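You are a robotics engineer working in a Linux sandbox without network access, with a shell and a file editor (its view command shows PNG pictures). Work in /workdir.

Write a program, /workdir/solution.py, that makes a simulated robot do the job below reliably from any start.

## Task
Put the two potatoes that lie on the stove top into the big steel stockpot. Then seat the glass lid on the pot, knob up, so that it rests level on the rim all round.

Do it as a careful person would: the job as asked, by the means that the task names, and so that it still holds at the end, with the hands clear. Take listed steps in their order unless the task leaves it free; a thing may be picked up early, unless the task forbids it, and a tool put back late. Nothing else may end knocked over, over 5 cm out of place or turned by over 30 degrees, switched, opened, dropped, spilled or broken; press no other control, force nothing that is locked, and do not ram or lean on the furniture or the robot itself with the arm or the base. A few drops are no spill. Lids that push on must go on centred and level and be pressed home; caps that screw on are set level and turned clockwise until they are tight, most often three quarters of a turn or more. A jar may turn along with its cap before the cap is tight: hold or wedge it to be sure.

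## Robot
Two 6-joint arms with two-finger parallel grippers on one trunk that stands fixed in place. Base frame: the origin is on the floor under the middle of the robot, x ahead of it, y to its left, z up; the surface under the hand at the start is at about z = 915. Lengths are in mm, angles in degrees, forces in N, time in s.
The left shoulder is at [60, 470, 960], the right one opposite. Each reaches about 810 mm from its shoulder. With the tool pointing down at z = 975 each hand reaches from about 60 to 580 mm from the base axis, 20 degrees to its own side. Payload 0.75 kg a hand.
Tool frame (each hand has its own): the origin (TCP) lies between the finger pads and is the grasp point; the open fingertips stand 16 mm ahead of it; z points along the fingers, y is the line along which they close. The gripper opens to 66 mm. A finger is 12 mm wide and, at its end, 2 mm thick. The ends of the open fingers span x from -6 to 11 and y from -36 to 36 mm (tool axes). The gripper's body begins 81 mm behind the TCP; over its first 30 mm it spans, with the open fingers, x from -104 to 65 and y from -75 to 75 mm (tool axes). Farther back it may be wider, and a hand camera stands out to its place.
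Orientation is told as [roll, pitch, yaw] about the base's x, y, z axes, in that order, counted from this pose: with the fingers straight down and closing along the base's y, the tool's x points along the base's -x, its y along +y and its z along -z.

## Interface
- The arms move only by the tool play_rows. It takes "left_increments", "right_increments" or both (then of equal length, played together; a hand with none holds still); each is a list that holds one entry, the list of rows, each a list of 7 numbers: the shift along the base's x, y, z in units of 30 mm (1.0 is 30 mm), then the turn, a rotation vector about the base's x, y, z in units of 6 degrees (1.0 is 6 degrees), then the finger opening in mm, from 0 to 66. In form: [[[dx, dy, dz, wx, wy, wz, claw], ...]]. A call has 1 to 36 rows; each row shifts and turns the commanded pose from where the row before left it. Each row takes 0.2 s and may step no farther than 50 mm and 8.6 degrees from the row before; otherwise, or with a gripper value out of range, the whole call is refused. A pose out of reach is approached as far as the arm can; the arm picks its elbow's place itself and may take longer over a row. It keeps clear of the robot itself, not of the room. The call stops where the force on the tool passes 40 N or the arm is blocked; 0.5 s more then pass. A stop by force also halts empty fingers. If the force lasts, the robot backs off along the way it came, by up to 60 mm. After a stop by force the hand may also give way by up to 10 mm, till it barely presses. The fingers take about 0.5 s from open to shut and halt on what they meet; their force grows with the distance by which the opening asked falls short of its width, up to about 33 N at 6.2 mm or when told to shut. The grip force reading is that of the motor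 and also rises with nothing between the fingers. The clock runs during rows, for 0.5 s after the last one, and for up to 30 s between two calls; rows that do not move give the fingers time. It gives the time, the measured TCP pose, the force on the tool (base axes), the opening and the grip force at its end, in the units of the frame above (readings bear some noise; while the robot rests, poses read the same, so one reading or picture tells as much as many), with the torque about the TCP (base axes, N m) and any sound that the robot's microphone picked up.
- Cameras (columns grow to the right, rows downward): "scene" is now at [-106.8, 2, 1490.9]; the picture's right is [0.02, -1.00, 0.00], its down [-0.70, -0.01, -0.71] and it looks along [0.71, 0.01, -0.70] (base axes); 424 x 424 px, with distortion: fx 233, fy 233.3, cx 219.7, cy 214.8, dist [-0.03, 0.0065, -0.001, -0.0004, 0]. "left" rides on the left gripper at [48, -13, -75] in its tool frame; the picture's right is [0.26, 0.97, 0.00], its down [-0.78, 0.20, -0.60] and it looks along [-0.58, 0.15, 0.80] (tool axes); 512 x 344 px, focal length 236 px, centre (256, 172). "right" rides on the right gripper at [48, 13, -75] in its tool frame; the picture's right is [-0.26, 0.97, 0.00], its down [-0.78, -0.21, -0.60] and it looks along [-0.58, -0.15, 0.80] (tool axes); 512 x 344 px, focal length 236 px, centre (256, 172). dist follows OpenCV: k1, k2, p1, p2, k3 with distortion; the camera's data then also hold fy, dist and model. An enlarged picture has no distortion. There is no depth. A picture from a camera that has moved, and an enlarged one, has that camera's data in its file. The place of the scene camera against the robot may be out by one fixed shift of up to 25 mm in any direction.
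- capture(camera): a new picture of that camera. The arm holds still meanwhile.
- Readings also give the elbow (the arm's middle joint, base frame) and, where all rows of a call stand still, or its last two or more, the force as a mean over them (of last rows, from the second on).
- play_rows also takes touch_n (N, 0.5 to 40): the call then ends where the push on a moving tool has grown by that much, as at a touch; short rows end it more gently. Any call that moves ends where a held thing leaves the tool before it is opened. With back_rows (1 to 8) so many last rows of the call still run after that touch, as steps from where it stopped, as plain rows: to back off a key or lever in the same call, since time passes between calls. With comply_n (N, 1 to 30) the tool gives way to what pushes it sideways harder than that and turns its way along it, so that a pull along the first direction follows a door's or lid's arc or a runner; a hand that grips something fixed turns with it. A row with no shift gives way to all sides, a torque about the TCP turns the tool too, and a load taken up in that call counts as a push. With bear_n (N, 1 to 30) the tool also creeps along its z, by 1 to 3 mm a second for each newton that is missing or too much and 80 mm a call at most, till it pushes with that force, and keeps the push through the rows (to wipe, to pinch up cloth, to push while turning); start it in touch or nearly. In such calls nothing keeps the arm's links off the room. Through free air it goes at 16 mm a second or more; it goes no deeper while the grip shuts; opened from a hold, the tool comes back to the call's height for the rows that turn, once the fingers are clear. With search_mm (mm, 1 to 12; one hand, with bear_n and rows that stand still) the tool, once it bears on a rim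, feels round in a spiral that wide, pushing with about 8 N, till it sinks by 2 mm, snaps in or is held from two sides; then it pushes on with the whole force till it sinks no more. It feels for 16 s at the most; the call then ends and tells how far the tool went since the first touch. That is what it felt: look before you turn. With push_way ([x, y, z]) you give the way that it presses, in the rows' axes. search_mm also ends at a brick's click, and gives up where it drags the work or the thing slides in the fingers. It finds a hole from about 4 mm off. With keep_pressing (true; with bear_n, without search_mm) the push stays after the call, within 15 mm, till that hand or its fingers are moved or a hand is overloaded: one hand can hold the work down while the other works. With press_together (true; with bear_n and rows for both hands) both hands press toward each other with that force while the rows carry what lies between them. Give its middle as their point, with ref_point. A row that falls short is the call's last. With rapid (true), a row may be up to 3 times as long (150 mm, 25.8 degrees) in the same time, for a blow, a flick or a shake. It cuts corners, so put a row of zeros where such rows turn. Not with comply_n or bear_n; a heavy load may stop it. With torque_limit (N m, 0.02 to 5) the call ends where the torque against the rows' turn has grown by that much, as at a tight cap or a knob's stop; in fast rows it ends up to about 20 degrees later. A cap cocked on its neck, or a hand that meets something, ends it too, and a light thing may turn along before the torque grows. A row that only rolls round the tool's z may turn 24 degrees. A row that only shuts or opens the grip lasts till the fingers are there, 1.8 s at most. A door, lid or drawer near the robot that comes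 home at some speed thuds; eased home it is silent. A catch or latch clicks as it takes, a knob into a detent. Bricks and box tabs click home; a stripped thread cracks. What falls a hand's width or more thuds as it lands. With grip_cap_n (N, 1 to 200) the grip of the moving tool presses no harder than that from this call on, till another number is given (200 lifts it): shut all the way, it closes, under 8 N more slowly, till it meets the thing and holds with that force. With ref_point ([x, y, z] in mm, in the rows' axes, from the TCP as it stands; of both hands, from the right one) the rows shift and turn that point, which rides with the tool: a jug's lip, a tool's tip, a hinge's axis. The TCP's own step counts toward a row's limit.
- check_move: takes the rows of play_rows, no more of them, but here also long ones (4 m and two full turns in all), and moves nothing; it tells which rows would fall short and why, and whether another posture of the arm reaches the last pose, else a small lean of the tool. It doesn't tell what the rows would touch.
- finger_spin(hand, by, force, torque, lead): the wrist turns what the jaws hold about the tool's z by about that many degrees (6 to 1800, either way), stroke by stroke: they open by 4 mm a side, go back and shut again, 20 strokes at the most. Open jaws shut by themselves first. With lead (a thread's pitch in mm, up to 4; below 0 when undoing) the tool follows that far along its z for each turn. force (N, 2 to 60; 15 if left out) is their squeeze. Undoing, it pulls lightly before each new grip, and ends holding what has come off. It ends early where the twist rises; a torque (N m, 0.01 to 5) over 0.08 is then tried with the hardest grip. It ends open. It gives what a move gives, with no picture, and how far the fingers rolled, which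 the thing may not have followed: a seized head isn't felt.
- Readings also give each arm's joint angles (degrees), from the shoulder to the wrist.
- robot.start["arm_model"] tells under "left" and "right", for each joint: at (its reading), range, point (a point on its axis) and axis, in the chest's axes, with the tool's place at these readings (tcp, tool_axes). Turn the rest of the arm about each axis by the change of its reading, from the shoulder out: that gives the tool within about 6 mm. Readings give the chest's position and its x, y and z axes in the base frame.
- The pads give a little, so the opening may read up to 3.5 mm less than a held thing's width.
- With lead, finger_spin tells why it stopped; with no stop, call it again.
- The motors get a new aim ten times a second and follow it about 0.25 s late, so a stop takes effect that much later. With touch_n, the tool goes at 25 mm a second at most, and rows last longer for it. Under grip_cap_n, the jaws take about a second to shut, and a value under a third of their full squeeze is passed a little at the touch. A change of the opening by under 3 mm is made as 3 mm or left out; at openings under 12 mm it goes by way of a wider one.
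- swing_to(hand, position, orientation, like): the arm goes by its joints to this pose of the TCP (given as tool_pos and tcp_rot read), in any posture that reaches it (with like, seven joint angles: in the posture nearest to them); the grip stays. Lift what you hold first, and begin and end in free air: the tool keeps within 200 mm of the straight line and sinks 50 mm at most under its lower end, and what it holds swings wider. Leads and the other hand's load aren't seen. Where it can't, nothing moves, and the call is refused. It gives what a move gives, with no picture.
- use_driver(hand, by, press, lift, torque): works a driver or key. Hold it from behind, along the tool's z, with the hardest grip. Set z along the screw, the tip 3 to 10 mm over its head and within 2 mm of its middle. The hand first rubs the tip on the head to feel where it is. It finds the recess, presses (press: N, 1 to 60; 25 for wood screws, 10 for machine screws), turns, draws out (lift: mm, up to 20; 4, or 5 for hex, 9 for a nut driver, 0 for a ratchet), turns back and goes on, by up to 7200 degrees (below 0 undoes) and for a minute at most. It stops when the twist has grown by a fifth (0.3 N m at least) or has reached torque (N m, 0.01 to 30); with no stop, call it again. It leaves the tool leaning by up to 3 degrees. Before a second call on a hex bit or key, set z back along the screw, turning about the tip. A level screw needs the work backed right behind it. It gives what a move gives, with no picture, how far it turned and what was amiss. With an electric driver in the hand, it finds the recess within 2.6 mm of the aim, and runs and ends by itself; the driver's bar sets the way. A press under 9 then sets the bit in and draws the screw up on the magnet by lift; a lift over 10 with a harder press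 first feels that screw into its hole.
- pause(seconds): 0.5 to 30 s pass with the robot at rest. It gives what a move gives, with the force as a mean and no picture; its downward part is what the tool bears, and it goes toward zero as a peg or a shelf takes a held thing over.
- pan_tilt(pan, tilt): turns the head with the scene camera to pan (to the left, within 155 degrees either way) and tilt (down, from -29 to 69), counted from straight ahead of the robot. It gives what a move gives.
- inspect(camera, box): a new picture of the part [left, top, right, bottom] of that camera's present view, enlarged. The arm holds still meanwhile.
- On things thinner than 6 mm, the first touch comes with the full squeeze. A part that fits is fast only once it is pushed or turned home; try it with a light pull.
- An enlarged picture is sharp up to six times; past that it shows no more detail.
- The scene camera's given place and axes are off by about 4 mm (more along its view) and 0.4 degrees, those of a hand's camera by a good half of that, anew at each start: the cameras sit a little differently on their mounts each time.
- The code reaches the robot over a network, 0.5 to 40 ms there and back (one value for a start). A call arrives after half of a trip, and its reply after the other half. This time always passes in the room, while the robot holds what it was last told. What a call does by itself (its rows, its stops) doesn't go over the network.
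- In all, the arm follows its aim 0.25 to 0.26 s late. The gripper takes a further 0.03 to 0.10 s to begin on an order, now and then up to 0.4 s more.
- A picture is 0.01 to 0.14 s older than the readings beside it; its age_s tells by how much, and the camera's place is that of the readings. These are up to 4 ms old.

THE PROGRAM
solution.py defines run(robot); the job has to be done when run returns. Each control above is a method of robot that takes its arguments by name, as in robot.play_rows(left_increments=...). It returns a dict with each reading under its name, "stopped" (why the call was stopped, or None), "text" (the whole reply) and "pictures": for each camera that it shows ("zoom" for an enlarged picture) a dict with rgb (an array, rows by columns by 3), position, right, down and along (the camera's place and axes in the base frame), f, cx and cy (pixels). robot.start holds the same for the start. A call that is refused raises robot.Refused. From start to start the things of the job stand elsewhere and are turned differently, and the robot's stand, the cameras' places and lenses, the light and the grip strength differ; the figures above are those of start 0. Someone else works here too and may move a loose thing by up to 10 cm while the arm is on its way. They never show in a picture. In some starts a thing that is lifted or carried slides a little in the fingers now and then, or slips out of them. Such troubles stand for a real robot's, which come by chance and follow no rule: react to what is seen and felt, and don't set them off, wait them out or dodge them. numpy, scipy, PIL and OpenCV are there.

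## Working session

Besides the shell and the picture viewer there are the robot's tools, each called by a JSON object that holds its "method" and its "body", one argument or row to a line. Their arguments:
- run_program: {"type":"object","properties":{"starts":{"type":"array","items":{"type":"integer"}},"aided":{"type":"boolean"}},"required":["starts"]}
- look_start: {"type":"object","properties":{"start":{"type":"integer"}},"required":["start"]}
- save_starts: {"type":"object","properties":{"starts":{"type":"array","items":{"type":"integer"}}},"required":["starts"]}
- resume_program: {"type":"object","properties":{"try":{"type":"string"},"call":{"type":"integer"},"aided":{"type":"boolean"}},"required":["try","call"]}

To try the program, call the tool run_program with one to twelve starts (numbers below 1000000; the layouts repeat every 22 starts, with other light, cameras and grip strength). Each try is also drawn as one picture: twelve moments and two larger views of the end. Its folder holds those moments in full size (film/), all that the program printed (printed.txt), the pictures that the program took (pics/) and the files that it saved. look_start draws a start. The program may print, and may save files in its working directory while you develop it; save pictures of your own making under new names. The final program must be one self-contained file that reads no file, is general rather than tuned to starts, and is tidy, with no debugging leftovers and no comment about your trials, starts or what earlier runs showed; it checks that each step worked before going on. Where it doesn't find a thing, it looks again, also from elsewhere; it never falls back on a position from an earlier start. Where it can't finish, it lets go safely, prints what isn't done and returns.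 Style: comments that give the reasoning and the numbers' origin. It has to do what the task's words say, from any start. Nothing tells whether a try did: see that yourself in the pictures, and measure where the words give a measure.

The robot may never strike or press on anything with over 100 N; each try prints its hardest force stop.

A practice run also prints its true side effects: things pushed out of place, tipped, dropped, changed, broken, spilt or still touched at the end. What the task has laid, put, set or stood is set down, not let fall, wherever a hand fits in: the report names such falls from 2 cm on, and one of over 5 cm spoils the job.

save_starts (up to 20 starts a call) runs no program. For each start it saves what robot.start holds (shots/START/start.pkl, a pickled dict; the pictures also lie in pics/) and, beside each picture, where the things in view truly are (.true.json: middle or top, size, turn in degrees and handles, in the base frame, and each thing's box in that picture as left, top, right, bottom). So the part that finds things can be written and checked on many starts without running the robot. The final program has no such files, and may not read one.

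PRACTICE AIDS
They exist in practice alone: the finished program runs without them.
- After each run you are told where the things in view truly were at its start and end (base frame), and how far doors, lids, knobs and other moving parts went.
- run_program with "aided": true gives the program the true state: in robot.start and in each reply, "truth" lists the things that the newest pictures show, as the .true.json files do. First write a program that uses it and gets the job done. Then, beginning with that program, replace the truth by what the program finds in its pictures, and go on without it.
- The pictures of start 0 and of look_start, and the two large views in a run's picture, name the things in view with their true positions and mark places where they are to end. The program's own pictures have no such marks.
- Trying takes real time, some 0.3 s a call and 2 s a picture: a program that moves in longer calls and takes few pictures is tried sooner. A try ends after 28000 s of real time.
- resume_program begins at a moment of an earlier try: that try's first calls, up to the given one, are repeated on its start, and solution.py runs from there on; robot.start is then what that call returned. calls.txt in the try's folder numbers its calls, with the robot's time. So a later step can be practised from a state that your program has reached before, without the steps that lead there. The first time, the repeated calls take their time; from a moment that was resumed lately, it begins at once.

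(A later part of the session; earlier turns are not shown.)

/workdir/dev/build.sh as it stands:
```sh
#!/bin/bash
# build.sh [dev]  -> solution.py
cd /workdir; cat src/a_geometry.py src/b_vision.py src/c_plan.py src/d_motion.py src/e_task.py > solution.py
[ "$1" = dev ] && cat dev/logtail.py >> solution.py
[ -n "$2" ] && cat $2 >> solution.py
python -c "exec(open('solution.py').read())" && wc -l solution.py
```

```bash
cd /workdir; cat src/a_geometry.py src/d_motion.py
```

```text
"""Put two potatoes into the stockpot and seat the glass lid on it.

The head camera finds the things and later judges the lid against the pot, since
both then lie in one picture and the camera's own error cancels. The hand cameras
guide each grasp, since they see the thing against the fingers and the arm's
error cancels. Lengths are in mm, angles in degrees, places in the base frame.
"""
from contextlib import suppress
from dataclasses import dataclass
from itertools import product

import cv2
import numpy as np
from scipy import ndimage
from scipy.spatial.transform import Rotation

# ---------------------------------------------------------------- the things
# Their measured sizes. Where they stand and how they are turned comes from the pictures.
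TOP = 915.0                 # stove top
POT_R, POT_INNER_R = 105.0, 101.0
RIM = TOP + 125.0
POT_FLOOR = TOP + 4.0
HANDLE_R, HANDLE_Z, HANDLE_HALF = 145.0, TOP + 113.5, 42.0
LID_R = 109.0               # flat underneath: nothing centres it but the hand
KNOB_UP = 43.0              # middle of the knob's disc over the lid's underside
KNOB_R = 20.0
POTATO = np.array([42.0, 28.3, 25.5])       # half length, width and height
POTATO_Z = TOP + 24.0

# ----------------------------------------------------------------- the robot
UP = np.array([0.0, 0.0, 1.0])
SHOULDER = {"left": np.array([60.0, 470.0, 960.0]), "right": np.array([60.0, -470.0, 960.0])}
UPPER_ARM, FOREARM, HAND = np.array([60.0, 0.0, 300.0]), 300.0, 200.0   # from the arm model
UPPER_LENGTH = np.linalg.norm(UPPER_ARM)
# The wrist stays some 20 mm short of the straight arm's 606: from about 575 on, the
# joints' friction alone may read as the 40 N at which the robot stops.
EASY_REACH, REACH, FULL_REACH = 550.0, 586.0, 589.0
TOOL_DOWN = np.diag([-1.0, 1.0, -1.0])
HAND_TO_TOOL = np.array([[0.0, 0.0, 1.0], [0.0, 1.0, 0.0], [-1.0, 0.0, 0.0]])
OPEN, SHUT = 66.0, 0.0


def unit(v):
    return v / np.linalg.norm(v, axis=-1, keepdims=True)


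def heading(degrees):
    a = np.radians(degrees)
    return np.stack([np.cos(a), np.sin(a), np.zeros_like(a)], axis=-1)


def turn(rotvec):
    return Rotation.from_rotvec(rotvec, degrees=True).as_matrix()


def flat_distance(a, b):
    return float(np.hypot(a[0] - b[0], a[1] - b[1]))


# A pose is [x, y, z, out, side, roll]: the TCP, then the tool's lean from straight
# down (outward and sideways) and its roll, all counted from the upright plane through
# shoulder and TCP. Blending such poses never winds the wrist the long way round.
def azimuth(hand, point):
    d = np.asarray(point)[..., :2] - SHOULDER[hand][:2]
    return np.degrees(np.arctan2(d[..., 1], d[..., 0]))


def tool_axes(hand, pose):
    """The tool's axes as columns, for one pose or many."""
    pose = np.asarray(pose, float)
    lean = np.stack([pose[..., 4], -pose[..., 3], 0 * pose[..., 3]], axis=-1)
    return (turn(azimuth(hand, pose)[..., None] * UP) @ turn(lean)
            @ turn(pose[..., 5:6] * UP) @ TOOL_DOWN)


def pose_of(hand, point, axes):
    own = turn(-azimuth(hand, point)[..., None] * UP) @ axes @ TOOL_DOWN
    pivot = np.cross(UP, own[..., 2])
    sine = np.linalg.norm(pivot, axis=-1, keepdims=True)
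    lean = pivot * np.degrees(np.arctan2(sine, own[..., 2:, 2])) / np.maximum(sine, 1e-9)
    rest = turn(-lean) @ own
    roll = np.degrees(np.arctan2(rest[..., 1:2, 0], rest[..., :1, 0]))
    return np.concatenate([point, -lean[..., 1:2], lean[..., :1], roll], axis=-1)


def shifted(hand, pose, shift):
    """The pose moved without turning the tool."""
    return pose_of(hand, pose[:3] + shift, tool_axes(hand, pose))


def wrist_of(hand, poses):
    return np.asarray(poses)[..., :3] - HAND * tool_axes(hand, poses)[..., 2]


def span_of(hand, poses):
    return np.linalg.norm(wrist_of(hand, poses) - SHOULDER[hand], axis=-1)


def euler(order, *angles):
    return Rotation.from_euler(order, np.stack(angles, axis=-1), degrees=True).as_matrix()


def joints_of(hand, poses):
    """Waist, shoulder, elbow, forearm roll, wrist bend and tool spin for the poses,
    elbow up, with the signs of the right arm's readings."""
    wrist, span = wrist_of(hand, poses), span_of(hand, poses)
    rise = np.arcsin((wrist[..., 2] - SHOULDER[hand][2]) / span)

    def corner(side, opposite):
        return np.arccos(np.clip((side ** 2 + span ** 2 - opposite ** 2) / (2 * side * span), -1, 1))

    waist = azimuth(hand, wrist)
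    shoulder = np.degrees(np.arctan2(UPPER_ARM[2], UPPER_ARM[0]) - rise - corner(UPPER_LENGTH, FOREARM))
    dip = np.degrees(corner(FOREARM, UPPER_LENGTH) - rise)
    rest = np.swapaxes(euler("ZY", waist, dip), -1, -2) @ tool_axes(hand, poses) @ HAND_TO_TOOL.T
    # Of the wrist's two solutions, the one with the forearm rolled by under 90 degrees.
    sign = np.where(rest[..., 2, 0] > 0, -1.0, 1.0)
    roll = np.arctan2(sign * rest[..., 1, 0], -sign * rest[..., 2, 0])
    bend = sign * np.arccos(np.clip(rest[..., 0, 0], -1, 1))
    spin = np.arctan2(sign * rest[..., 0, 1], sign * rest[..., 0, 2])
    return np.stack([waist, shoulder, 90 + dip - shoulder, *np.degrees([roll, bend, spin])], axis=-1)


def tool_at(hand, joints):
    """The TCP and the tool's axes at these joint angles."""
    waist, shoulder, elbow, roll, bend, spin = np.moveaxis(joints, -1, 0)
    forearm = euler("ZY", waist, shoulder + elbow - 90)
    axes = forearm @ euler("XYX", roll, bend, spin) @ HAND_TO_TOOL
    point = SHOULDER[hand] + euler("ZY", waist, shoulder) @ UPPER_ARM + FOREARM * forearm[..., 0]
    return point + HAND * axes[..., 2], axes


def strain(hand, poses, reach=REACH):
    """0 for poses that the arm takes at ease, else how far (mm or degrees) they are
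    beyond that. A nearly straight wrist is avoided, as the forearm would spin there."""
    joints = joints_of(hand, poses)
    bend, spin = joints[..., 4], joints[..., 5]
    return np.maximum.reduce([span_of(hand, poses) - reach, 7 - bend, bend - 120,
                              np.abs(spin) - 155, 0 * bend])


def hull_points(hand):
    """Points on the open gripper's outside in tool axes, taken from its outline in
    pictures and from the spans given for it."""
    points = []

    def slab(xs, ys, zs):
        points.extend((x, y, z) for x in xs for y in ys for z in zs)

    for z, low, high, y in ((16, -6, 11, 36), (0, -11, 15, 42), (-20, -19, 21, 51),
                            (-33, -24, 25, 57), (-47, -29, 29, 62), (-62, -25, 25, 62)):
        slab((low, high), (-y, y), (z,))                            # fingers
    slab((-22, 22), (-75, -38, 0, 38, 75), (-79, -91, -102))        # rail
    side = 1 if hand == "right" else -1
    slab((55,), (4 * side, 29 * side), (-73, -97))                  # hand camera
    slab((65,), (4 * side, 29 * side), (-85,))
    for x, z in ((-103, -96), (-114, -120), (-65, -112), (-76, -141)):
        slab((x,), (-22, 22), (z,))                                 # bracket opposite
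    for z, r in ((-120, 30), (-145, 42), (-175, 36), (-200, 36), (-230, 30)):
        points.extend(r * heading(np.arange(0.0, 360, 45)) + z * UP)    # wrist
    return np.array(points, float)


HULL = {hand: hull_points(hand) for hand in SHOULDER}


def placed(hand, poses, points):
    """Points given in tool axes, for each of the poses, in the base frame."""
    poses = np.asarray(poses, float)
    return poses[..., None, :3] + points @ np.swapaxes(tool_axes(hand, poses), -1, -2)


# -------------------------------------------------------------------- motion
PARK = {"left": np.array([250.0, 430.0, 1170.0, 0, 0, 0]),
        "right": np.array([250.0, -400.0, 1170.0, 0, 0, 0])}


def friction_lead(hand, points):
    """By how much each joint's command must lead for it to slide, [toward smaller,
    toward larger] angles, as measured in free air. The shoulder's friction grows with
    the weight it lifts, so with the hand's distance: 3 degrees, or 35 mm, at full reach."""
    radius = np.linalg.norm(points[..., :2] - SHOULDER[hand][:2], axis=-1)
    lead = np.tile([[-0.1, 0.0, -0.9, 0.0, -0.2, 0.0], [0.1, 0.0, 0.2, 0.0, 0.3, 0.0]], (len(points), 1, 1))
    lead[:, 0, 1] = -0.005 * np.maximum(radius - 120, 0)
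    return lead


class Slipped(Exception):
    """The held thing has left the fingers."""


class Unfinished(Exception):
    """The job can't be carried further."""


class Arm:
    """One arm. Its joints stick until their command leads them by a degree or so, so
    each is told its wanted angle plus that lead, which is learnt anew at every move."""

    def __init__(self, robot, hand):
        self.robot, self.hand = robot, hand
        self.reading = robot.start
        self.claw = OPEN
        self.held = None        # the opening at which it gripped what it holds
        self.aim = self.slack()             # the command, as joint angles
        self.learnt = np.zeros((2, 6))      # what the leads need beyond friction_lead

    def slack(self):
        """The command under which the arm neither presses nor lifts: the middle of the
        joints' friction. A nearly straight arm is drawn in, as rows would fall short there."""
        pose = self.pose
        excess = max(span_of(self.hand, pose) - FULL_REACH - 3, 0)
        pose = shifted(self.hand, pose, excess * unit(SHOULDER[self.hand] - wrist_of(self.hand, pose)))
        return joints_of(self.hand, pose) + friction_lead(self.hand, self.point[None])[0].mean(axis=0)

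    @property
    def point(self):
        return np.array(self.reading[f"{self.hand}_tool_pos"])

    @property
    def axes(self):
        return euler("xyz", *self.reading[f"{self.hand}_tcp_rot"]) @ TOOL_DOWN

    @property
    def pose(self):
        return pose_of(self.hand, self.point, self.axes)

    @property
    def joints(self):
        angles = np.delete(self.reading[f"{self.hand}_joint angles"], 2)
        return angles * ([-1, 1, 1, -1, 1, -1] if self.hand == "left" else 1)

    @property
    def opening(self):
        return self.reading[f"{self.hand}_opening"]

    def look(self):
        return View(self.robot.capture(camera=self.hand)["pictures"][self.hand])

    def set_command(self, joints):
        """Rows only add to the command, and at the start or after a stop it is known no
        better than to 15 mm. A swing, however short, sets it outright."""
        with suppress(self.robot.Refused):
            for _ in range(4):
                point, axes = tool_at(self.hand, joints)
                angles = Rotation.from_matrix(axes @ TOOL_DOWN).as_euler("xyz", degrees=True)
                self.reading = self.robot.swing_to(hand=self.hand, position=point.tolist(),
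                                                   orientation=angles.tolist(),
                                                   like=self.reading[f"{self.hand}_joint angles"])
                if not self.reading["stopped"]:
                    self.aim = joints
                    return
                joints = self.slack()
        self.aim = self.slack()

    def play(self, aims):
        """Command these joint angles, one set a row. False if the rows were cut short."""
        points, axes = tool_at(self.hand, np.vstack([self.aim, aims]))
        turns = Rotation.from_matrix(axes[1:] @ np.swapaxes(axes[:-1], 1, 2)).as_rotvec(degrees=True)
        rows = []
        for shift, twist in zip(np.diff(points, axis=0), turns):
            parts = int(max(np.linalg.norm(shift) / 45, np.linalg.norm(twist) / 8)) + 1
            rows += [[*(shift / 30 / parts).tolist(), *(twist / 6 / parts).tolist(), self.claw]] * parts
        for first in range(0, len(rows), 36):
            self.reading = self.robot.play_rows(**{f"{self.hand}_increments": [rows[first:first + 36]]})
            finished = not self.reading["stopped"] and "out of reach" not in self.reading["text"]
            if not finished:
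                self.set_command(self.slack())
                break
        else:
            self.aim = aims[-1]
        if self.held is not None and self.opening < self.held / 3:
            self.held = None
            raise Slipped
        return finished

    def move(self, pose, step=22.0):
        """Go to the pose once, setting off and arriving gently. step: mean mm a row."""
        start, before = self.pose, self.joints
        change = pose - start
        swing = abs(azimuth(self.hand, pose) - azimuth(self.hand, start)) + np.linalg.norm(change[3:])
        count = int(np.ceil(max(np.linalg.norm(change[:3]) / step, swing / 4.0, 1)))
        ease = (1 - np.cos(np.pi * np.arange(1, count + 1) / count)) / 2
        path = start + ease[:, None] * change
        wanted, friction = joints_of(self.hand, path), friction_lead(self.hand, path[:, :3])

        each = np.arange(6)
        aim, at, way = self.aim.copy(), before.copy(), np.full(6, -1)
        aims = []
        for angles, lead in zip(wanted, friction):
            going = np.abs(angles - at) > 0.09      # less is within the readings' grain
            way[going] = (angles > at)[going]
            at[going] = angles[going]
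            aim = np.where(going, angles + (lead + self.learnt)[way, each], aim)
            aims.append(aim)
        if not self.play(np.array(aims)):
            return False

        # A joint that is still stuck gets a little more than it misses.
        asked = way >= 0
        stuck = np.abs(self.joints - before) < 0.12
        learnt = self.aim - self.joints - friction[-1, way, each] + 0.1 * stuck * (2 * way - 1)
        self.learnt[way[asked], each[asked]] = np.clip(learnt, -3, 3)[asked]
        return True

    def reach(self, pose, within=2.0, step=22.0, tries=6):
        """Move until the TCP reads within so many mm of the pose, or the tries are spent."""
        while tries > 0:
            finished = self.move(pose, step)
            miss = np.linalg.norm(pose[:3] - self.point)
            if finished and miss <= within:
                return
            # Stops of the stretched arm come from friction, and it gets on by a bit each time.
            stretched = span_of(self.hand, self.pose) > EASY_REACH
            tries -= 0.2 if not finished and stretched and miss > 12 else 1
        # What follows a rise counts on the room gained by it.
        if pose[2] - self.point[2] > within + 20:
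            raise Unfinished(f"the {self.hand} hand won't rise")

    def lower(self, pose, within=3.0, step=10.0):
        """Go down to within so many mm of the pose. True if something holds the hand up;
        it then stops pressing."""
        learnt = self.learnt.copy()
        for _ in range(8):
            height, finished = self.point[2], self.move(pose, step)
            if self.point[2] - pose[2] < within:
                return False
            if finished and height - self.point[2] < 1.5:
                break
        self.learnt = learnt
        self.play(self.slack()[None])
        return True

    def set_claw(self, claw, rows):
        """Stand still while the fingers move. A stop halts them, so they are then told again."""
        self.claw = claw
        for _ in range(3):
            if self.play(np.array([self.aim] * rows)):
                break

    def grip(self, least, most):
        """Shut the fingers. True if they hold something of a width in that range."""
        self.set_claw(SHUT, 3)
        if least <= self.opening <= most:
            self.held = self.opening
        return self.held is not None

    def release(self):
        self.held = None
        self.set_claw(OPEN, 2)

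    def park(self):
        """Rise clear of the things, then go out of the head camera's way."""
        pose = self.pose
        if pose[2] < CARRY_Z + 10:
            pose[2] = CARRY_Z + 20
            while span_of(self.hand, pose) > REACH:
                pose[:3] -= 5 * heading(azimuth(self.hand, pose))
            self.reach(pose, 15)
        self.reach(PARK[self.hand], 25, step=30)
```

```bash
cd /workdir; cat src/b_vision.py
```

```text
# -------------------------------------------------------------------- vision
# Steel and glass mirror the black stove, so pot, lid and knob are told by their
# outlines: an outline is (points, tangents) round the thing's own origin. A fit's score
# is the mean edge support along it: 0.5 to 0.9 on the thing, under 0.3 on clutter.
def ramp(value, low, high):
    return np.clip((value - low) / (high - low), 0, 1)


def blurred(image, sigma):
    return cv2.GaussianBlur(image, (0, 0), sigma)


class View:
    """An undistorted picture with its camera. shift corrects the camera's place."""

    def __init__(self, picture, shift=0.0):
        self.rgb = picture["rgb"].astype(np.float32)
        self.eye = np.array(picture["position"]) + shift
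        self.axes = np.column_stack([picture[name] for name in ("right", "down", "along")])
        self.f = picture["f"]
        self.middle = np.array([picture["cx"], picture["cy"]]) - 0.5
        self.edge_fields = {}

    def project(self, points):
        d = (points - self.eye) @ self.axes
        return self.middle + self.f * d[..., :2] / np.maximum(d[..., 2:], 1)

    def shows(self, points):
        pixels = self.project(points)
        return ((pixels >= 0) & (pixels < self.rgb.shape[1::-1])).all(axis=-1)

    def grain(self, point):
        """Millimetres a pixel at that point."""
        return float((point - self.eye) @ self.axes[:, 2]) / self.f

    def on_level(self, pixels, z):
        rays = (pixels - self.middle) / self.f @ self.axes[:, :2].T + self.axes[:, 2]
        return self.eye + rays * (z - self.eye[2]) / np.minimum(rays[..., 2:], -1e-3)

    @staticmethod
    def sample(image, pixels):
        rows = pixels.astype(np.float32).reshape(-1, *pixels.shape[-2:])
        values = [cv2.remap(image, rows[first:first + 30000], None, cv2.INTER_LINEAR)
                  for first in range(0, len(rows), 30000)]
        return np.concatenate(values).reshape(pixels.shape[:-1] + image.shape[2:])

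    def edges(self, blur):
        """The gradient's direction as a doubled angle, so that light-to-dark and
        dark-to-light agree, scaled so that faint and glaring edges count alike."""
        if not self.edge_fields:
            smooth = blurred(np.sqrt(self.rgb + 8), 0.7)
            gx, gy = cv2.Sobel(smooth, -1, 1, 0), cv2.Sobel(smooth, -1, 0, 1)
            xx, yy, xy = (gx * gx).sum(axis=2), (gy * gy).sum(axis=2), (gx * gy).sum(axis=2)
            energy = xx + yy
            scale = 0.5 * (energy + blurred(energy, 2.0)) + 2 * np.percentile(energy, 30) + 0.15
            self.edge_fields[0] = np.dstack([xx - yy, 2 * xy]) / scale[..., None]
        if blur not in self.edge_fields:
            self.edge_fields[blur] = blurred(self.edge_fields[0], blur)
        return self.edge_fields[blur]

    def support(self, points, tangents, blur):
        """Per point, about 1 on an edge along its tangent, 0 on plain ground, below 0
        on an edge across it."""
        pixels = self.project(points)
        u, v = np.moveaxis(self.project(points + tangents) - pixels, -1, 0)
        field = self.sample(self.edges(blur), pixels)
        return (field[..., 0] * (v * v - u * u) - field[..., 1] * 2 * u * v) / (u * u + v * v + 1e-9)

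    def tan(self, size):
        """1 where the picture has a potato's colour. With the greys balanced, its hue is
        30 to 33 degrees, that of the wooden counter 14 to 21. size: its half width in pixels."""
        rgb = blurred(self.rgb, 0.7)
        high, low = rgb.max(axis=2), rgb.min(axis=2)
        grey = rgb[(high < 250) & (low > 40) & (low > 0.72 * high)]
        cast = grey.mean(axis=0) / grey.mean() if len(grey) > 500 else 1
        hue, colour, light = np.moveaxis(cv2.cvtColor(rgb / cast / 255, cv2.COLOR_RGB2HSV), -1, 0)
        tan = ramp(hue, 22, 27) * ramp(hue, 68, 58) * ramp(colour, 0.22, 0.38)
        # Mirror images in the stove and the pot have under half the potato's brightness.
        lit = light[(tan > 0.9) & (light > 0.2)]
        tan *= ramp(light / (np.percentile(lit, 80) if len(lit) > 20 else 1), 0.25, 0.5)
        # Overexposed, a potato turns yellow and then white. White that isn't next to such
        # yellow may as well be the enamel or a lamp, so it counts half.
        bright = rgb[..., :2].min(axis=2)
        glare = ramp(bright, 235, 250)
        yellow = glare * ramp(bright - rgb[..., 2], 30, 50)
        share = blurred(yellow, 0.6 * size) / (blurred(glare, 0.6 * size) + 0.01)
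        tan = np.maximum.reduce([tan, yellow, glare * ramp(share, 0.02, 0.1)])
        filled = ndimage.binary_fill_holes(tan > 0.5)      # highlights
        return np.maximum.reduce([tan, filled, glare / 2]).astype(np.float32)


def lattice(*axes):
    return np.stack(np.meshgrid(*axes, indexing="ij"), axis=-1).reshape(-1, len(axes))


def peaks(places, scores, apart, count):
    """Indices of the best-scoring places, no two closer than apart."""
    scores, found = scores.copy(), []
    while len(found) < count and np.isfinite(scores.max()):
        found.append(int(np.argmax(scores)))
        scores[np.linalg.norm(places - places[found[-1]], axis=-1) < apart] = -np.inf
    return found


def climb(score, start, steps, halvings):
    """Pattern search: go to the best neighbour; halve the steps when none is better.
    steps holds one row for each way in which the parameters may change."""
    moves = lattice(*[(0, -1, 1)] * len(steps)) @ np.array(steps, float)
    for _ in range(halvings):
        for _ in range(8):
            scores = score(start + moves)
            best = int(np.argmax(scores))
            start = start + moves[best]
            if best == 0:
                break
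        moves = moves / 2
    return start, float(scores[best])


def ring(radius, z, count=90):
    ways = heading(np.arange(count) * 360.0 / count)
    return radius * ways + z * UP, np.cross(UP, ways)


def joined(*outlines):
    return tuple(np.concatenate(parts) for parts in zip(*outlines))


def turned_solid(profile):
    return np.concatenate([ring(radius, z, 48)[0] for radius, z in profile])


def contour(solids, eye, spacing):
    """The joint outline, seen from eye, of convex solids given by points on them."""
    ahead = unit(-eye)
    across = unit(np.cross(ahead, UP + [1e-3, 0, 0]))
    basis = np.column_stack([across, np.cross(ahead, across)]) * np.linalg.norm(eye)

    def flat(points):
        return ((points - eye) @ basis / ((points - eye) @ ahead)[:, None]).astype(np.float32)

    loops = [solid[cv2.convexHull(flat(solid), returnPoints=False)[:, 0]] for solid in solids]
    outlines = []
    for loop in loops:
        closed = np.vstack([loop, loop[:1]])
        run = np.r_[0, np.cumsum(np.linalg.norm(np.diff(flat(closed), axis=0), axis=1))]
        marks = np.arange(0, run[-1], spacing)[:, None] + [0, -0.5, 0.5]
        points, behind, before = np.stack([np.interp(marks.T, run, c, period=run[-1]) for c in closed.T], -1)
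        free = np.ones(len(points), bool)
        for other in loops:
            if other is not loop:
                free &= [cv2.pointPolygonTest(flat(other), p.tolist(), False) < 0 for p in flat(points)]
        outlines.append((points[free], (before - behind)[free]))
    return joined(*outlines)


# Radii and heights at which the edges show in enlarged pictures.
KNOB = [turned_solid([(7.3, -10), (20.3, -4), (19.6, 4), (18.6, 6), (16.3, 7)]),
        turned_solid([(7.3, -26), (7.3, -10)])]
POT_RIM = joined(ring(104.6, -0.5, 60), ring(101.9, -0.5, 60))
POT_BODY = [turned_solid([(103.7, 0), (103.7, TOP - RIM)])]
LID_EDGE = ring(109.3, 4.8)


def knob_outline(eye, spacing=2.0):
    return contour(KNOB, eye, spacing)


def band_outline(eye):
    """The lid's steel band, round the middle of its underside. With all three edges that
    show of it, it isn't confused with the pot's rim just below."""
    points, tangents = ring(109.3, 0.0)
    facing = points @ unit(eye * [1, 1, 0]) > 40
    return joined(LID_EDGE, ring(105.2, 4.8, 60), (points[facing], tangents[facing]))


def lid_outline(eye):
    points, tangents = knob_outline(eye - KNOB_UP * UP, 4.0)
    return joined(band_outline(eye), (points + KNOB_UP * UP, tangents))


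def body_outline(eye, yaw):
    """What a lid leaves in sight of the pot, round the middle of its rim: the sides, the
    foot, and both edges of the handles' 8 mm tube."""
    r, half = 136.3, 34.5
    line = [(x, side * half, 1, 0) for x in np.linspace(108, r - 14, 4) for side in (-1, 1)]
    line += [(r, y, 0, 1) for y in np.arange(-21, 22, 6)]
    line = np.vstack([line, -np.array(line)])
    axes = turn(yaw * UP)[:, :2].T
    tube, ways = line[:, :2] @ axes + (HANDLE_Z - RIM) * UP, line[:, 2:] @ axes
    aside = 4 * unit(np.cross(ways, tube - eye))
    points, tangents = contour(POT_BODY, eye, 7.0)
    low = points[:, 2] < -25
    return joined((tube + aside, ways), (tube - aside, ways), (points[low], tangents[low]))


def snapped(view, outline, centre):
    """The outline as it truly shows in this light: each point moved across it onto the
    clearest edge within 6 mm, and left out where there is none."""
    points, tangents = outline
    offsets = np.arange(-6, 6.1, 0.5)[:, None]
    tries = points + offsets[..., None] * unit(np.cross(tangents, centre + points - view.eye))
    support = view.support(centre + tries, tangents, 0.8) - 0.03 * np.abs(offsets)
    clear = support.max(axis=0) > 0.4
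    return tries[support.argmax(axis=0), np.arange(len(points))][clear], tangents[clear]


def rating(view, outline, blur):
    """Mean support of the outline as a function of its poses [x, y, z, tilt about x, y]."""
    points, tangents = outline

    def score(poses):
        if poses.shape[1] == 3:
            return view.support(poses[:, None] + points, tangents, blur).mean(axis=1)
        tilts = np.swapaxes(turn(np.pad(poses[:, 3:], ((0, 0), (0, 1)))), 1, 2)
        return view.support(poses[:, None, :3] + points @ tilts, tangents @ tilts, blur).mean(axis=1)

    return score


def fit_level(view, outline, guess, within):
    """The place near guess, and at its height, where the outline fits best, and how well."""
    step = 3 * view.grain(guess)
    offsets = np.arange(-(within // step), within // step + 1) * step
    places = guess + lattice(offsets, offsets, [0.0])
    starts = places[peaks(places, rating(view, outline, 2.0)(places), 3 * step, 3)]
    return max((climb(rating(view, outline, 0.8), start, step / 2 * np.eye(3)[:2], 4) for start in starts),
               key=lambda fit: fit[1])


def sight_steps(view, point, size):
    """Steps across and along the line of sight that each move the outline of a thing of
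    that radius by about a pixel."""
    ray = unit(point - view.eye)
    across = unit(np.cross(ray, view.axes[:, 1]))
    return view.grain(point) * np.array([across, np.cross(ray, across), (point - view.eye) / size])


def sighted_places(view, outline, size, guess, within, deep):
    """Rough fits of an outline within so many mm across the line of sight and so deep
    along it. The distance comes from the thing's size."""
    steps = 3 * sight_steps(view, guess, size)
    counts = np.ceil(np.array([within, within, deep]) / np.linalg.norm(steps, axis=1))
    places = guess + lattice(*[np.arange(-count, count + 1) for count in counts]) @ steps
    return places[peaks(places, rating(view, outline, 2.0)(places), 6, 4)]


def pot_outline(eye, yaw):
    return joined(POT_RIM, body_outline(eye, yaw))


def fit_pot(view, guess):
    """The pot, with its rim at whatever height its size tells, and how well the rim fits."""
    fits = [climb(rating(view, POT_RIM, 0.8), start, 1.5 * sight_steps(view, start, POT_R), 4)
            for start in sighted_places(view, ring(103.3, -0.5, 45), POT_R, guess, 40, 40)]
    centre, score = max(fits, key=lambda fit: fit[1])
    yaws = np.arange(0.0, 180, 1.5)
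    handles = [rating(view, body_outline(view.eye - centre, yaw), 1.2)(centre[None]) for yaw in yaws]
    yaw = yaws[np.argmax(handles)]
    centre, _ = climb(rating(view, pot_outline(view.eye - centre, yaw), 0.8), centre,
                      sight_steps(view, centre, POT_R), 3)
    return Pot(centre, yaw), score


def turned(outline, degrees):
    return tuple(part @ turn(degrees * UP).T for part in outline)


def fit_pushed(view, outline, guess, within):
    """As fit_level, for a thing that may also have turned a little: (place, turn, score).
    Turned by one degree, each of the pot's handles would fit 2.4 mm from its true place."""
    place, _ = fit_level(view, outline, guess, within)
    fits = [(*fit_level(view, turned(outline, twist), place, 12), twist) for twist in np.arange(-8, 8.1, 0.5)]
    place, score, twist = max(fits, key=lambda fit: fit[1] - 0.005 * abs(fit[2]))
    return place, twist, score


def fit_lid(view, guess, within):
    """The middle of the underside of a lid that lies level at the height of guess, or
    None. The knob must show too: the burner rings and the rim are as large as the lid."""
    lid, _ = fit_level(view, lid_outline(view.eye - guess), guess, within)
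    top = lid + KNOB_UP * UP
    _, knob = fit_level(view, knob_outline(view.eye - top), top, 3)
    _, edge = fit_level(view, LID_EDGE, lid, 3)
    return lid if edge > 0.5 and knob > 0.25 and edge + knob > 1.15 else None


def fit_knob(view, guess, within):
    """The middle of the knob's disc in a hand picture, and how well it fits. The tilt is
    left free, since the hand truly leans some degrees otherwise than it reads."""
    fits = []
    for start in sighted_places(view, knob_outline(view.eye - guess, 3.0), KNOB_R, guess, within, 0.7 * within):
        pose = np.r_[start, 0, 0]
        for blur in (1.5, 0.8):
            steps = np.zeros((5, 5))
            steps[:3, :3], steps[3:, 3:] = sight_steps(view, pose[:3], KNOB_R), 2 * np.eye(2)
            fit = rating(view, knob_outline(turn([-pose[3], -pose[4], 0]) @ (view.eye - pose[:3])), blur)
            pose, score = climb(lambda p: fit(p) - 0.0005 * (p[:, 3:] ** 2).sum(axis=1), pose, blur * steps, 2)
        fits.append((pose[:3], score))
    return max(fits, key=lambda fit: fit[1])


def stove_places(z, step):
    """Places all over the stove, wherever the robot's stand may be against it."""
    return lattice(np.arange(250.0, 800, step), np.arange(-520.0, 480, step), [z])


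def likely_places(view, outline, z, count):
    """Where on the stove, at that height, the outline fits best."""
    places = stove_places(z, 6.0)
    places = places[view.shows(places)]
    points, tangents = outline
    score = rating(view, (points[::2], tangents[::2]), 1.0)
    scores = np.concatenate([score(part) for part in np.array_split(places, 8)])
    fits = [climb(rating(view, outline, 0.8), start, 3 * np.eye(3)[:2], 2)
            for start in places[peaks(places, scores, 30, 2 * count)]]
    return [place for place, _ in sorted(fits, key=lambda fit: -fit[1])[:count]]


def potato_rating(view, tan):
    """As a function of poses [x, y, z, yaw]: 1 where an ellipsoid's outline has potato
    colour all inside and none outside, 0 on plain ground of any colour."""
    sizes = np.array([0.35, 0.7, 0.85, 0.95, 1.05, 1.15, 1.3])
    weights = np.array([0.1, 0.12, 0.14, 0.14, -0.2, -0.18, -0.12])
    circle = heading(np.arange(0.0, 360, 15))
    signed = 2 * tan - 1

    def score(poses):
        axes = turn(poses[:, 3:] * UP)
        eye = np.einsum("mij,mi->mj", axes, view.eye - poses[:, :3]) / POTATO     # as if a unit ball
        across = unit(np.cross(eye, UP + [1e-3, 0, 0]))
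        frame = np.stack([across, unit(np.cross(eye, across))], axis=1)
        frame /= np.sqrt(np.maximum(1 - 1 / (eye * eye).sum(axis=1), 0.1))[:, None, None]
        rim = circle[:, :2] @ (frame * POTATO) @ np.swapaxes(axes, 1, 2)
        pixels = view.project(poses[:, None, None, :3] + sizes[:, None, None] * rim[:, None])
        return view.sample(signed, pixels).mean(axis=2) @ weights

    return score


def potatoes_in(view, places, least, close=False):
    """The potatoes seen at or next to these places that score at least so much, best
    first. From close by, their size tells their height too."""
    tan = view.tan(POTATO[1] / np.clip(view.grain(places.mean(axis=0)), 0.3, None))
    score = potato_rating(view, blurred(tan, 0.8))
    places = places[view.sample(blurred(tan, 1.5), view.project(places)[None])[0] > 0.6]
    if not len(places):
        return []
    yaws = np.arange(0.0, 180, 45)
    scores = np.array([score(np.c_[places, np.full(len(places), yaw)]) for yaw in yaws])
    fits = []
    for i in peaks(places, scores.max(axis=0), 35, 6):
        steps = [[4, 0, 0, 0], [0, 4, 0, 0], [0, 0, 0, 12]]
        if close:
            steps.append([*(4 * unit(places[i] - view.eye)), 0])
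        fits.append(climb(lambda poses: score(poses) - 0.0002 * (poses[:, 2] - POTATO_Z) ** 2,
                          np.r_[places[i], yaws[scores[:, i].argmax()]], steps, 4))
    found = []
    for pose, value in sorted(fits, key=lambda fit: -fit[1]):
        if value > least and all(flat_distance(pose, other.centre) > 42 for other in found):
            found.append(Potato(pose[:3], pose[3], value))
    return found


def disc(centre, radius, step):
    offsets = np.arange(-radius, radius + 1, step)
    places = lattice(offsets, offsets, [0.0])
    return centre + places[np.linalg.norm(places, axis=1) <= radius]
```

```bash
cd /workdir; cat src/c_plan.py; cat dev/check.py; cat dev/sum.py
```

```text
# ------------------------------------------------------------------ planning
@dataclass
class Pot:
    centre: np.ndarray      # of the rim
    yaw: float              # of the line through both handles


@dataclass
class Potato:
    centre: np.ndarray
    yaw: float              # of the long axis
    score: float = 1.0      # how well its picture fitted

    @classmethod
    def lying(cls, skin):
        """The potato with this skin, once it has settled on the pot's floor."""
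        middle = skin.mean(axis=0)[:2]
        x, y = np.linalg.svd(skin[:, :2] - middle)[2][0]
        return cls(np.r_[middle, POT_FLOOR + POTATO[2]], np.degrees(np.arctan2(y, x)))

    def axes(self):
        return turn(self.yaw * UP)

    def skin(self):
        """Points on its surface, from its centre."""
        ways = np.array([w for w in np.ndindex(3, 3, 3) if w != (1, 1, 1)]) - 1.0
        return (unit(ways) * POTATO) @ self.axes().T


def box_gap(*beyond):
    """Distance from a box, given by how far a point lies beyond each pair of its faces."""
    beyond = np.array(beyond)
    return np.linalg.norm(np.maximum(beyond, 0), axis=0) + np.minimum(beyond.max(axis=0), 0)


def pot_gap(points, pot, hollow):
    d = (points - pot.centre) @ turn(pot.yaw * UP)
    r = np.hypot(d[..., 0], d[..., 1])
    if hollow:              # all round the opening counts as solid, the handles with it
        return box_gap(POT_INNER_R - r, d[..., 2])
    handles = box_gap(np.abs(d[..., 0]) - HANDLE_R, np.abs(d[..., 1]) - HANDLE_HALF,
                      np.abs(points[..., 2] - HANDLE_Z) - 8)
    return np.minimum(box_gap(r - POT_R, d[..., 2]), handles)


def potato_gap(points, potato):
    d = (points - potato.centre) @ potato.axes()
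    size = np.linalg.norm(d / POTATO, axis=-1) + 1e-9
    return np.linalg.norm(d, axis=-1) * (1 - 1 / size)


def arm_points(hand, poses, length=FOREARM):
    """The gripper's hull and the underside of so much of the forearm (30 mm from its axis)."""
    wrist, joints = wrist_of(hand, poses), joints_of(hand, poses)
    forearm = euler("ZY", joints[..., 0], joints[..., 1] + joints[..., 2] - 90)[..., 0]
    along = np.arange(40.0, length, 40)[:, None]
    under = wrist[..., None, :] - along * forearm[..., None, :] - 30 * UP
    return np.concatenate([placed(hand, poses, HULL[hand]), under], axis=-2)


def crowding(gap, wanted):
    """Cost of a gap: nothing from the wanted one on, rising ever faster below it."""
    return np.maximum(wanted - gap, 0) ** 2 / wanted


CARRY_Z = RIM + 70.0        # TCP height at which a held potato clears the rim by over 25 mm
LID_LIFT = 30.0             # of the carried lid over the rim; the arm may sag by 15 mm
STABLE = 80.0               # the lid lies firm on the rim while its middle is 20 mm inside it
KNOB_AHEAD = 85.0           # from there the knob is in view, and out of the fingers' way


def plan_pick(hand, potato, pot, others):
    """The grasp across the potato's width with most room round it: (pose over it, grasp
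    pose), or None. The tool leans as far as reach and the neighbours ask: gladly along
    the potato (pitch), less so across it (bank), which lowers one finger, or askew."""
    flip, skew, pitch, bank, slant, stretch = lattice(
        (0, 180), (-15, 0, 15), range(-50, 51, 5), range(-20, 21, 5), (1.0, 0.5), (0, 20)).T
    axes = euler("ZXY", potato.yaw + flip + skew, bank, pitch) @ TOOL_DOWN
    back = axes[..., 2] / axes[:, 2:, 2]        # back along the fingers, per mm of height
    # The pads reach about 12 mm past the potato's middle, unless that would bring a
    # fingertip within 5 mm of the stove.
    points = potato.centre - 4 * axes[..., 2]
    lowest = points[:, 2:] + (axes[:, 2] @ HULL[hand][:12].T).min(axis=1, keepdims=True)
    points += np.maximum(potato.centre[2] - (POTATO_Z - TOP) + 5 - lowest, 0) * back
    grasps = pose_of(hand, points, axes)
    overs = pose_of(hand, points + (UP + slant[:, None] * (back - UP)) * (CARRY_Z - points[:, 2:]), axes)
    overs[:, 3] += stretch                      # high up, only a greater lean may reach
    paths = grasps[:, None] + np.linspace(0, 1, 8)[:, None] * (overs - grasps)[:, None]
    beyond = strain(hand, paths.reshape(-1, 6)).reshape(len(paths), -1).max(axis=1)
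    cost = (0.004 * pitch ** 2 + 0.03 * bank ** 2 + 0.12 * skew ** 2 + 0.0003 * grasps[:, 5] ** 2
            + (slant < 1) + 0.2 * stretch + 30 * beyond)
    best, least = None, np.inf
    for i in np.argsort(cost):
        if cost[i] < least and beyond[i] < 3 and abs(overs[i, 5] - grasps[i, 5]) < 90:
            body = arm_points(hand, paths[i])
            # A potato only rolls when brushed, so the hand may come closer to it than to the pot.
            gap = min([pot_gap(body, pot, hollow=False).min(),
                       *(potato_gap(body, other).min() + 12 for other in others)])
            if gap > 3 and cost[i] + 1.5 * crowding(gap, 35) < least:
                best, least = (overs[i], grasps[i]), cost[i] + 1.5 * crowding(gap, 35)
    return best


def plan_drop(hand, load, pot, inside):
    """The way into the pot: (pose over the rim, pose that lays the potato down), or None.
    load: the held potato's skin in tool axes. inside: potatoes that lie there already.
    The first potato goes to one side, to leave room for the second."""
    steps = np.linspace(0, 1, 9)[:, None]
    out = heading(azimuth(hand, pot.centre))
    across = np.cross(UP, out)

    def build(v):
        low = np.column_stack([pot.centre + v[:, :1] * out + v[:, 1:2] * across, v[:, 2:5]])
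        sole = (load @ np.swapaxes(tool_axes(hand, low), -1, -2))[..., 2].min(axis=-1)
        low[:, 2] = POT_FLOOR - sole + np.abs(v[:, 5])
        high = low.copy()
        high[:, :2] += (v[:, 6:7] * out + v[:, 7:8] * across)[:, :2]
        high[:, 2] = RIM + 25 - sole
        high[:, 3] += v[:, 8]
        return high, low

    def judge(v):
        high, low = build(v)
        flat = (low[:, None] + steps * (high - low)[:, None]).reshape(-1, 6)
        body, held = arm_points(hand, flat, 2 * POT_R), placed(hand, flat, load)
        # Once under the rim, the potato can only brush the wall, so it needs less room.
        spare = np.tile(np.interp(steps[:, 0], [0, 0.5], [18, 8]), len(v))
        gap = np.minimum(pot_gap(body, pot, True).min(axis=-1), pot_gap(held, pot, True).min(axis=-1) + spare)
        gap = gap.reshape(len(v), -1).min(axis=1)
        beyond = strain(hand, flat, FULL_REACH).reshape(len(v), -1).max(axis=1)
        stretch = np.maximum(span_of(hand, flat) - REACH, 0).reshape(len(v), -1).max(axis=1)
        end = placed(hand, low, np.vstack([load, HULL[hand][:20]]))
        # How far the potato's middle sinks once it is let go: kept well under 2 cm.
        middle = end[:, :len(load)].mean(axis=1)
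        fall = middle[:, 2] - POT_FLOOR - POTATO[2]
        cost = (3 * crowding(gap, 22) + 30 * beyond + 0.8 * stretch + 0.15 * fall + 2 * np.maximum(fall - 13, 0)
                + 0.001 * v[:, 2] ** 2 + 0.002 * v[:, 3] ** 2 + 0.0003 * v[:, 4] ** 2
                + 0.0005 * (v[:, 6] ** 2 + v[:, 7] ** 2) + 0.002 * v[:, 8] ** 2
                + crowding(end[:, len(load):, 2].min(axis=1) - POT_FLOOR, 6))
        for potato in inside:
            cost += 0.6 * crowding(potato_gap(end, potato).min(axis=1), 15)
            cost += crowding(np.linalg.norm((middle - potato.centre)[:, :2], axis=1), 78)
        if not inside:
            cost += 0.9 * crowding(np.abs(v[:, 1]), 60)
        return cost, gap, beyond

    # Cross-entropy search: draw many ways, then draw again round the best of them.
    rng = np.random.default_rng(0)
    results = []
    for side in (-35.0, 0.0, 35.0):
        mean = np.array([15, side, 20, side / 3, 0, 4, 0, 0, 0])
        spread = np.array([30, 20, 15, 10, 40, 4, 25, 15, 8.0])
        for _ in range(18):
            draws = mean + spread * rng.standard_normal((120, 9))
            draws[0] = mean
            elite = draws[np.argsort(judge(draws)[0])[:16]]
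            mean, spread = elite.mean(axis=0), 0.4 * spread + 0.65 * elite.std(axis=0)
        results.append(elite[0])
    results = np.array(results)
    cost, gap, beyond = judge(results)
    best = np.argmin(cost)
    if beyond[best] > 3 or gap[best] < -8:      # so slight a touch only ends the way early
        return None
    high, low = build(results)
    return high[best], low[best]


def grip_poses(places, lean, rises):
    """Poses that hold the knob of a lid whose underside is so far above the places."""
    knobs = places + (KNOB_UP + np.reshape(rises, (-1, 1))) * UP
    return np.column_stack([knobs, np.tile([lean, 0, 0], (len(knobs), 1))])


def backed_off(hand, pose, distance):
    return shifted(hand, pose, -distance * tool_axes(hand, pose)[:, 2])


def lid_goal(hand, lean, pot):
    """The place nearest to the middle of the rim to which this hand can bring the lid.
    The hand farther from the pot stretches no more than it must: the other can finish."""
    shorts = np.arange(0.0, 300, 2)
    places = pot.centre - shorts[:, None] * heading(azimuth(hand, pot.centre))
    poses = grip_poses(places, lean, LID_LIFT)
    nearer = hand == min(SHOULDER, key=lambda name: flat_distance(SHOULDER[name], pot.centre))
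    reach = np.where(nearer | (shorts >= STABLE - 8), FULL_REACH, REACH - 12)
    return places[np.argmax(strain(hand, poses, reach) <= 0)]


def plan_lid(lid, pot, favoured=None):
    """How to take the lid to bring it nearest to its seat: (hand, lean, mm that it stays
    short), or None. The more the tool leans outward, the farther it reaches; the lid
    then keeps that lean. The hand camera clears the lid by 24 mm at 60 degrees and by
    10 mm at 68, so the last degrees are used only where reach asks for them. The favoured
    hand is chosen if it reaches the seat at all."""
    options = []
    for hand, lean in product(SHOULDER, np.arange(24.0, 69, 2)):
        way = grip_poses(lid, lean, np.linspace(0, RIM + LID_LIFT - lid[2], 4))
        way = np.vstack([way, backed_off(hand, way[0], KNOB_AHEAD)])
        if strain(hand, way).max() > 0 or pot_gap(arm_points(hand, way), pot, hollow=False).min() < 8:
            continue
        goal = lid_goal(hand, lean, pot)
        short = flat_distance(goal, pot.centre)
        stretch = max(span_of(hand, grip_poses(goal, lean, 0))[0] - EASY_REACH, 0)
        cost = 2 * short + 0.3 * stretch + 0.02 * lean + 1.2 * max(lean - 60, 0)
        cost -= 100 * (hand == favoured and short == 0)
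        # A lid that must be set down on the way is best taken steeply, to fit anywhere.
        options.append((cost if short <= STABLE else 1000 + lean, hand, lean, short))
    return min(options)[1:] if options else None


def free_spot(near, radius, pot, suits):
    """The place on the stove nearest to near that suits and leaves a thing of that
    radius clear of the pot, or None. The ranges hold for any stand of the robot."""
    places = lattice(np.arange(370.0, 640, 20), np.arange(-280.0, 200, 20), [TOP])
    places = places[pot_gap(places + (HANDLE_Z - TOP) * UP, pot, False) > radius + 20]
    places = places[np.argsort(np.linalg.norm(places - near, axis=1))]
    return next((place for place in places if suits(place)), None)
# check.py runs/0NN* -> dev/v.png: last right-hand look before the lid + last zoom of each run
import sys,glob,cv2,numpy as np,os
ims=[]
for d in sys.argv[1:]:
    P=sorted(glob.glob(d+'/pics/*.png'),key=lambda f:int(os.path.basename(f).split('_')[0]))[3:]
    k=[f.split('_')[-1][:-4] for f in P]
    # the look into the pot is the last right picture followed by >=4 zooms before the first lid grasp
    first_left=k.index('left') if 'left' in k else len(k)
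    c=[i for i in range(first_left) if k[i]=='right' and k[i+1:i+5]==['zoom']*4]
    # later right pictures belong to the lid: take the last before the first picture of the left hand
    a=cv2.imread(P[c[-1]])[:300,106:406]; b=cv2.resize(cv2.imread(P[-1]),(300,300),interpolation=cv2.INTER_AREA)
    im=np.hstack([cv2.resize(x,(200,200),interpolation=cv2.INTER_AREA) for x in(a,b)]); im=(255*(im/255.)**.7).astype(np.uint8)
    cv2.putText(im,d.split('start')[-1],(3,14),0,.5,(0,255,255),1); ims.append(im)
while len(ims)%3: ims.append(0*ims[0])
cv2.imwrite('dev/v.png',np.vstack([np.hstack(ims[i:i+3]) for i in range(0,len(ims),3)]))
import sys,re,os,numpy as np
for d in sys.argv[1:]:
    if not os.path.exists(d+'/trace.txt'): print(d,'no trace'); continue
    t=open(d+'/trace.txt').read(); L=t.split('\n')
    c=lambda s:t.count(s)
    ev=[f'{n}x{c(s)}' for n,s in(('drops','plan_drop ='),('steep','look_into_pot (, True'),('nolid','take_lid = False'),('SLIP','SLIPPED in take_potato'),('SLIP2','SLIPPED in lay_in'),('SLIPL','SLIPPED in set_lid'),('sound','[SOUND]'),('stop','[stopped]'),('potlost','follow_pot = False'),('handon','> relay_lid'),('putback','> put_back'),('letgo','> let_go')) if c(s)]
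    T=[l for l in L if 'TRUTH' in l]; s=''
    if T:
        P=[l for l in T if l.count('P[')==2 and 'POT' in l][-1]
        v=[np.array(eval(x)) for x in re.findall(r'\[[^\]]*\]',P)]
        s='P rel %s %s'%(v[0]-np.r_[v[2][:2],0],v[1]-np.r_[v[2][:2],0])
    print(d[5:],'takes',c('> take_potato'),c('> take_lid'),'sets',len([l for l in L[t[:t.find('> set_lid')].count('\n'):] if ' lower ' in l]),' '.join(ev),s,open(d+'/printed.txt').read().strip()[:200])
```

```bash
cd /workdir; dev/build.sh; grep -n "print(\|open(\|truth\|pickle" solution.py; python -m pyflakes solution.py 2>/dev/null; cp -r src dev/src_049; cp solution.py dev/solution_049.py; md5sum solution.py
```

```text
1434 solution.py
1433:        print(f"Not done: {' and '.join(job.to_do)} ({reason}).")
2329f19faf7cad5e2b3a9c471fc18d53  solution.py
```

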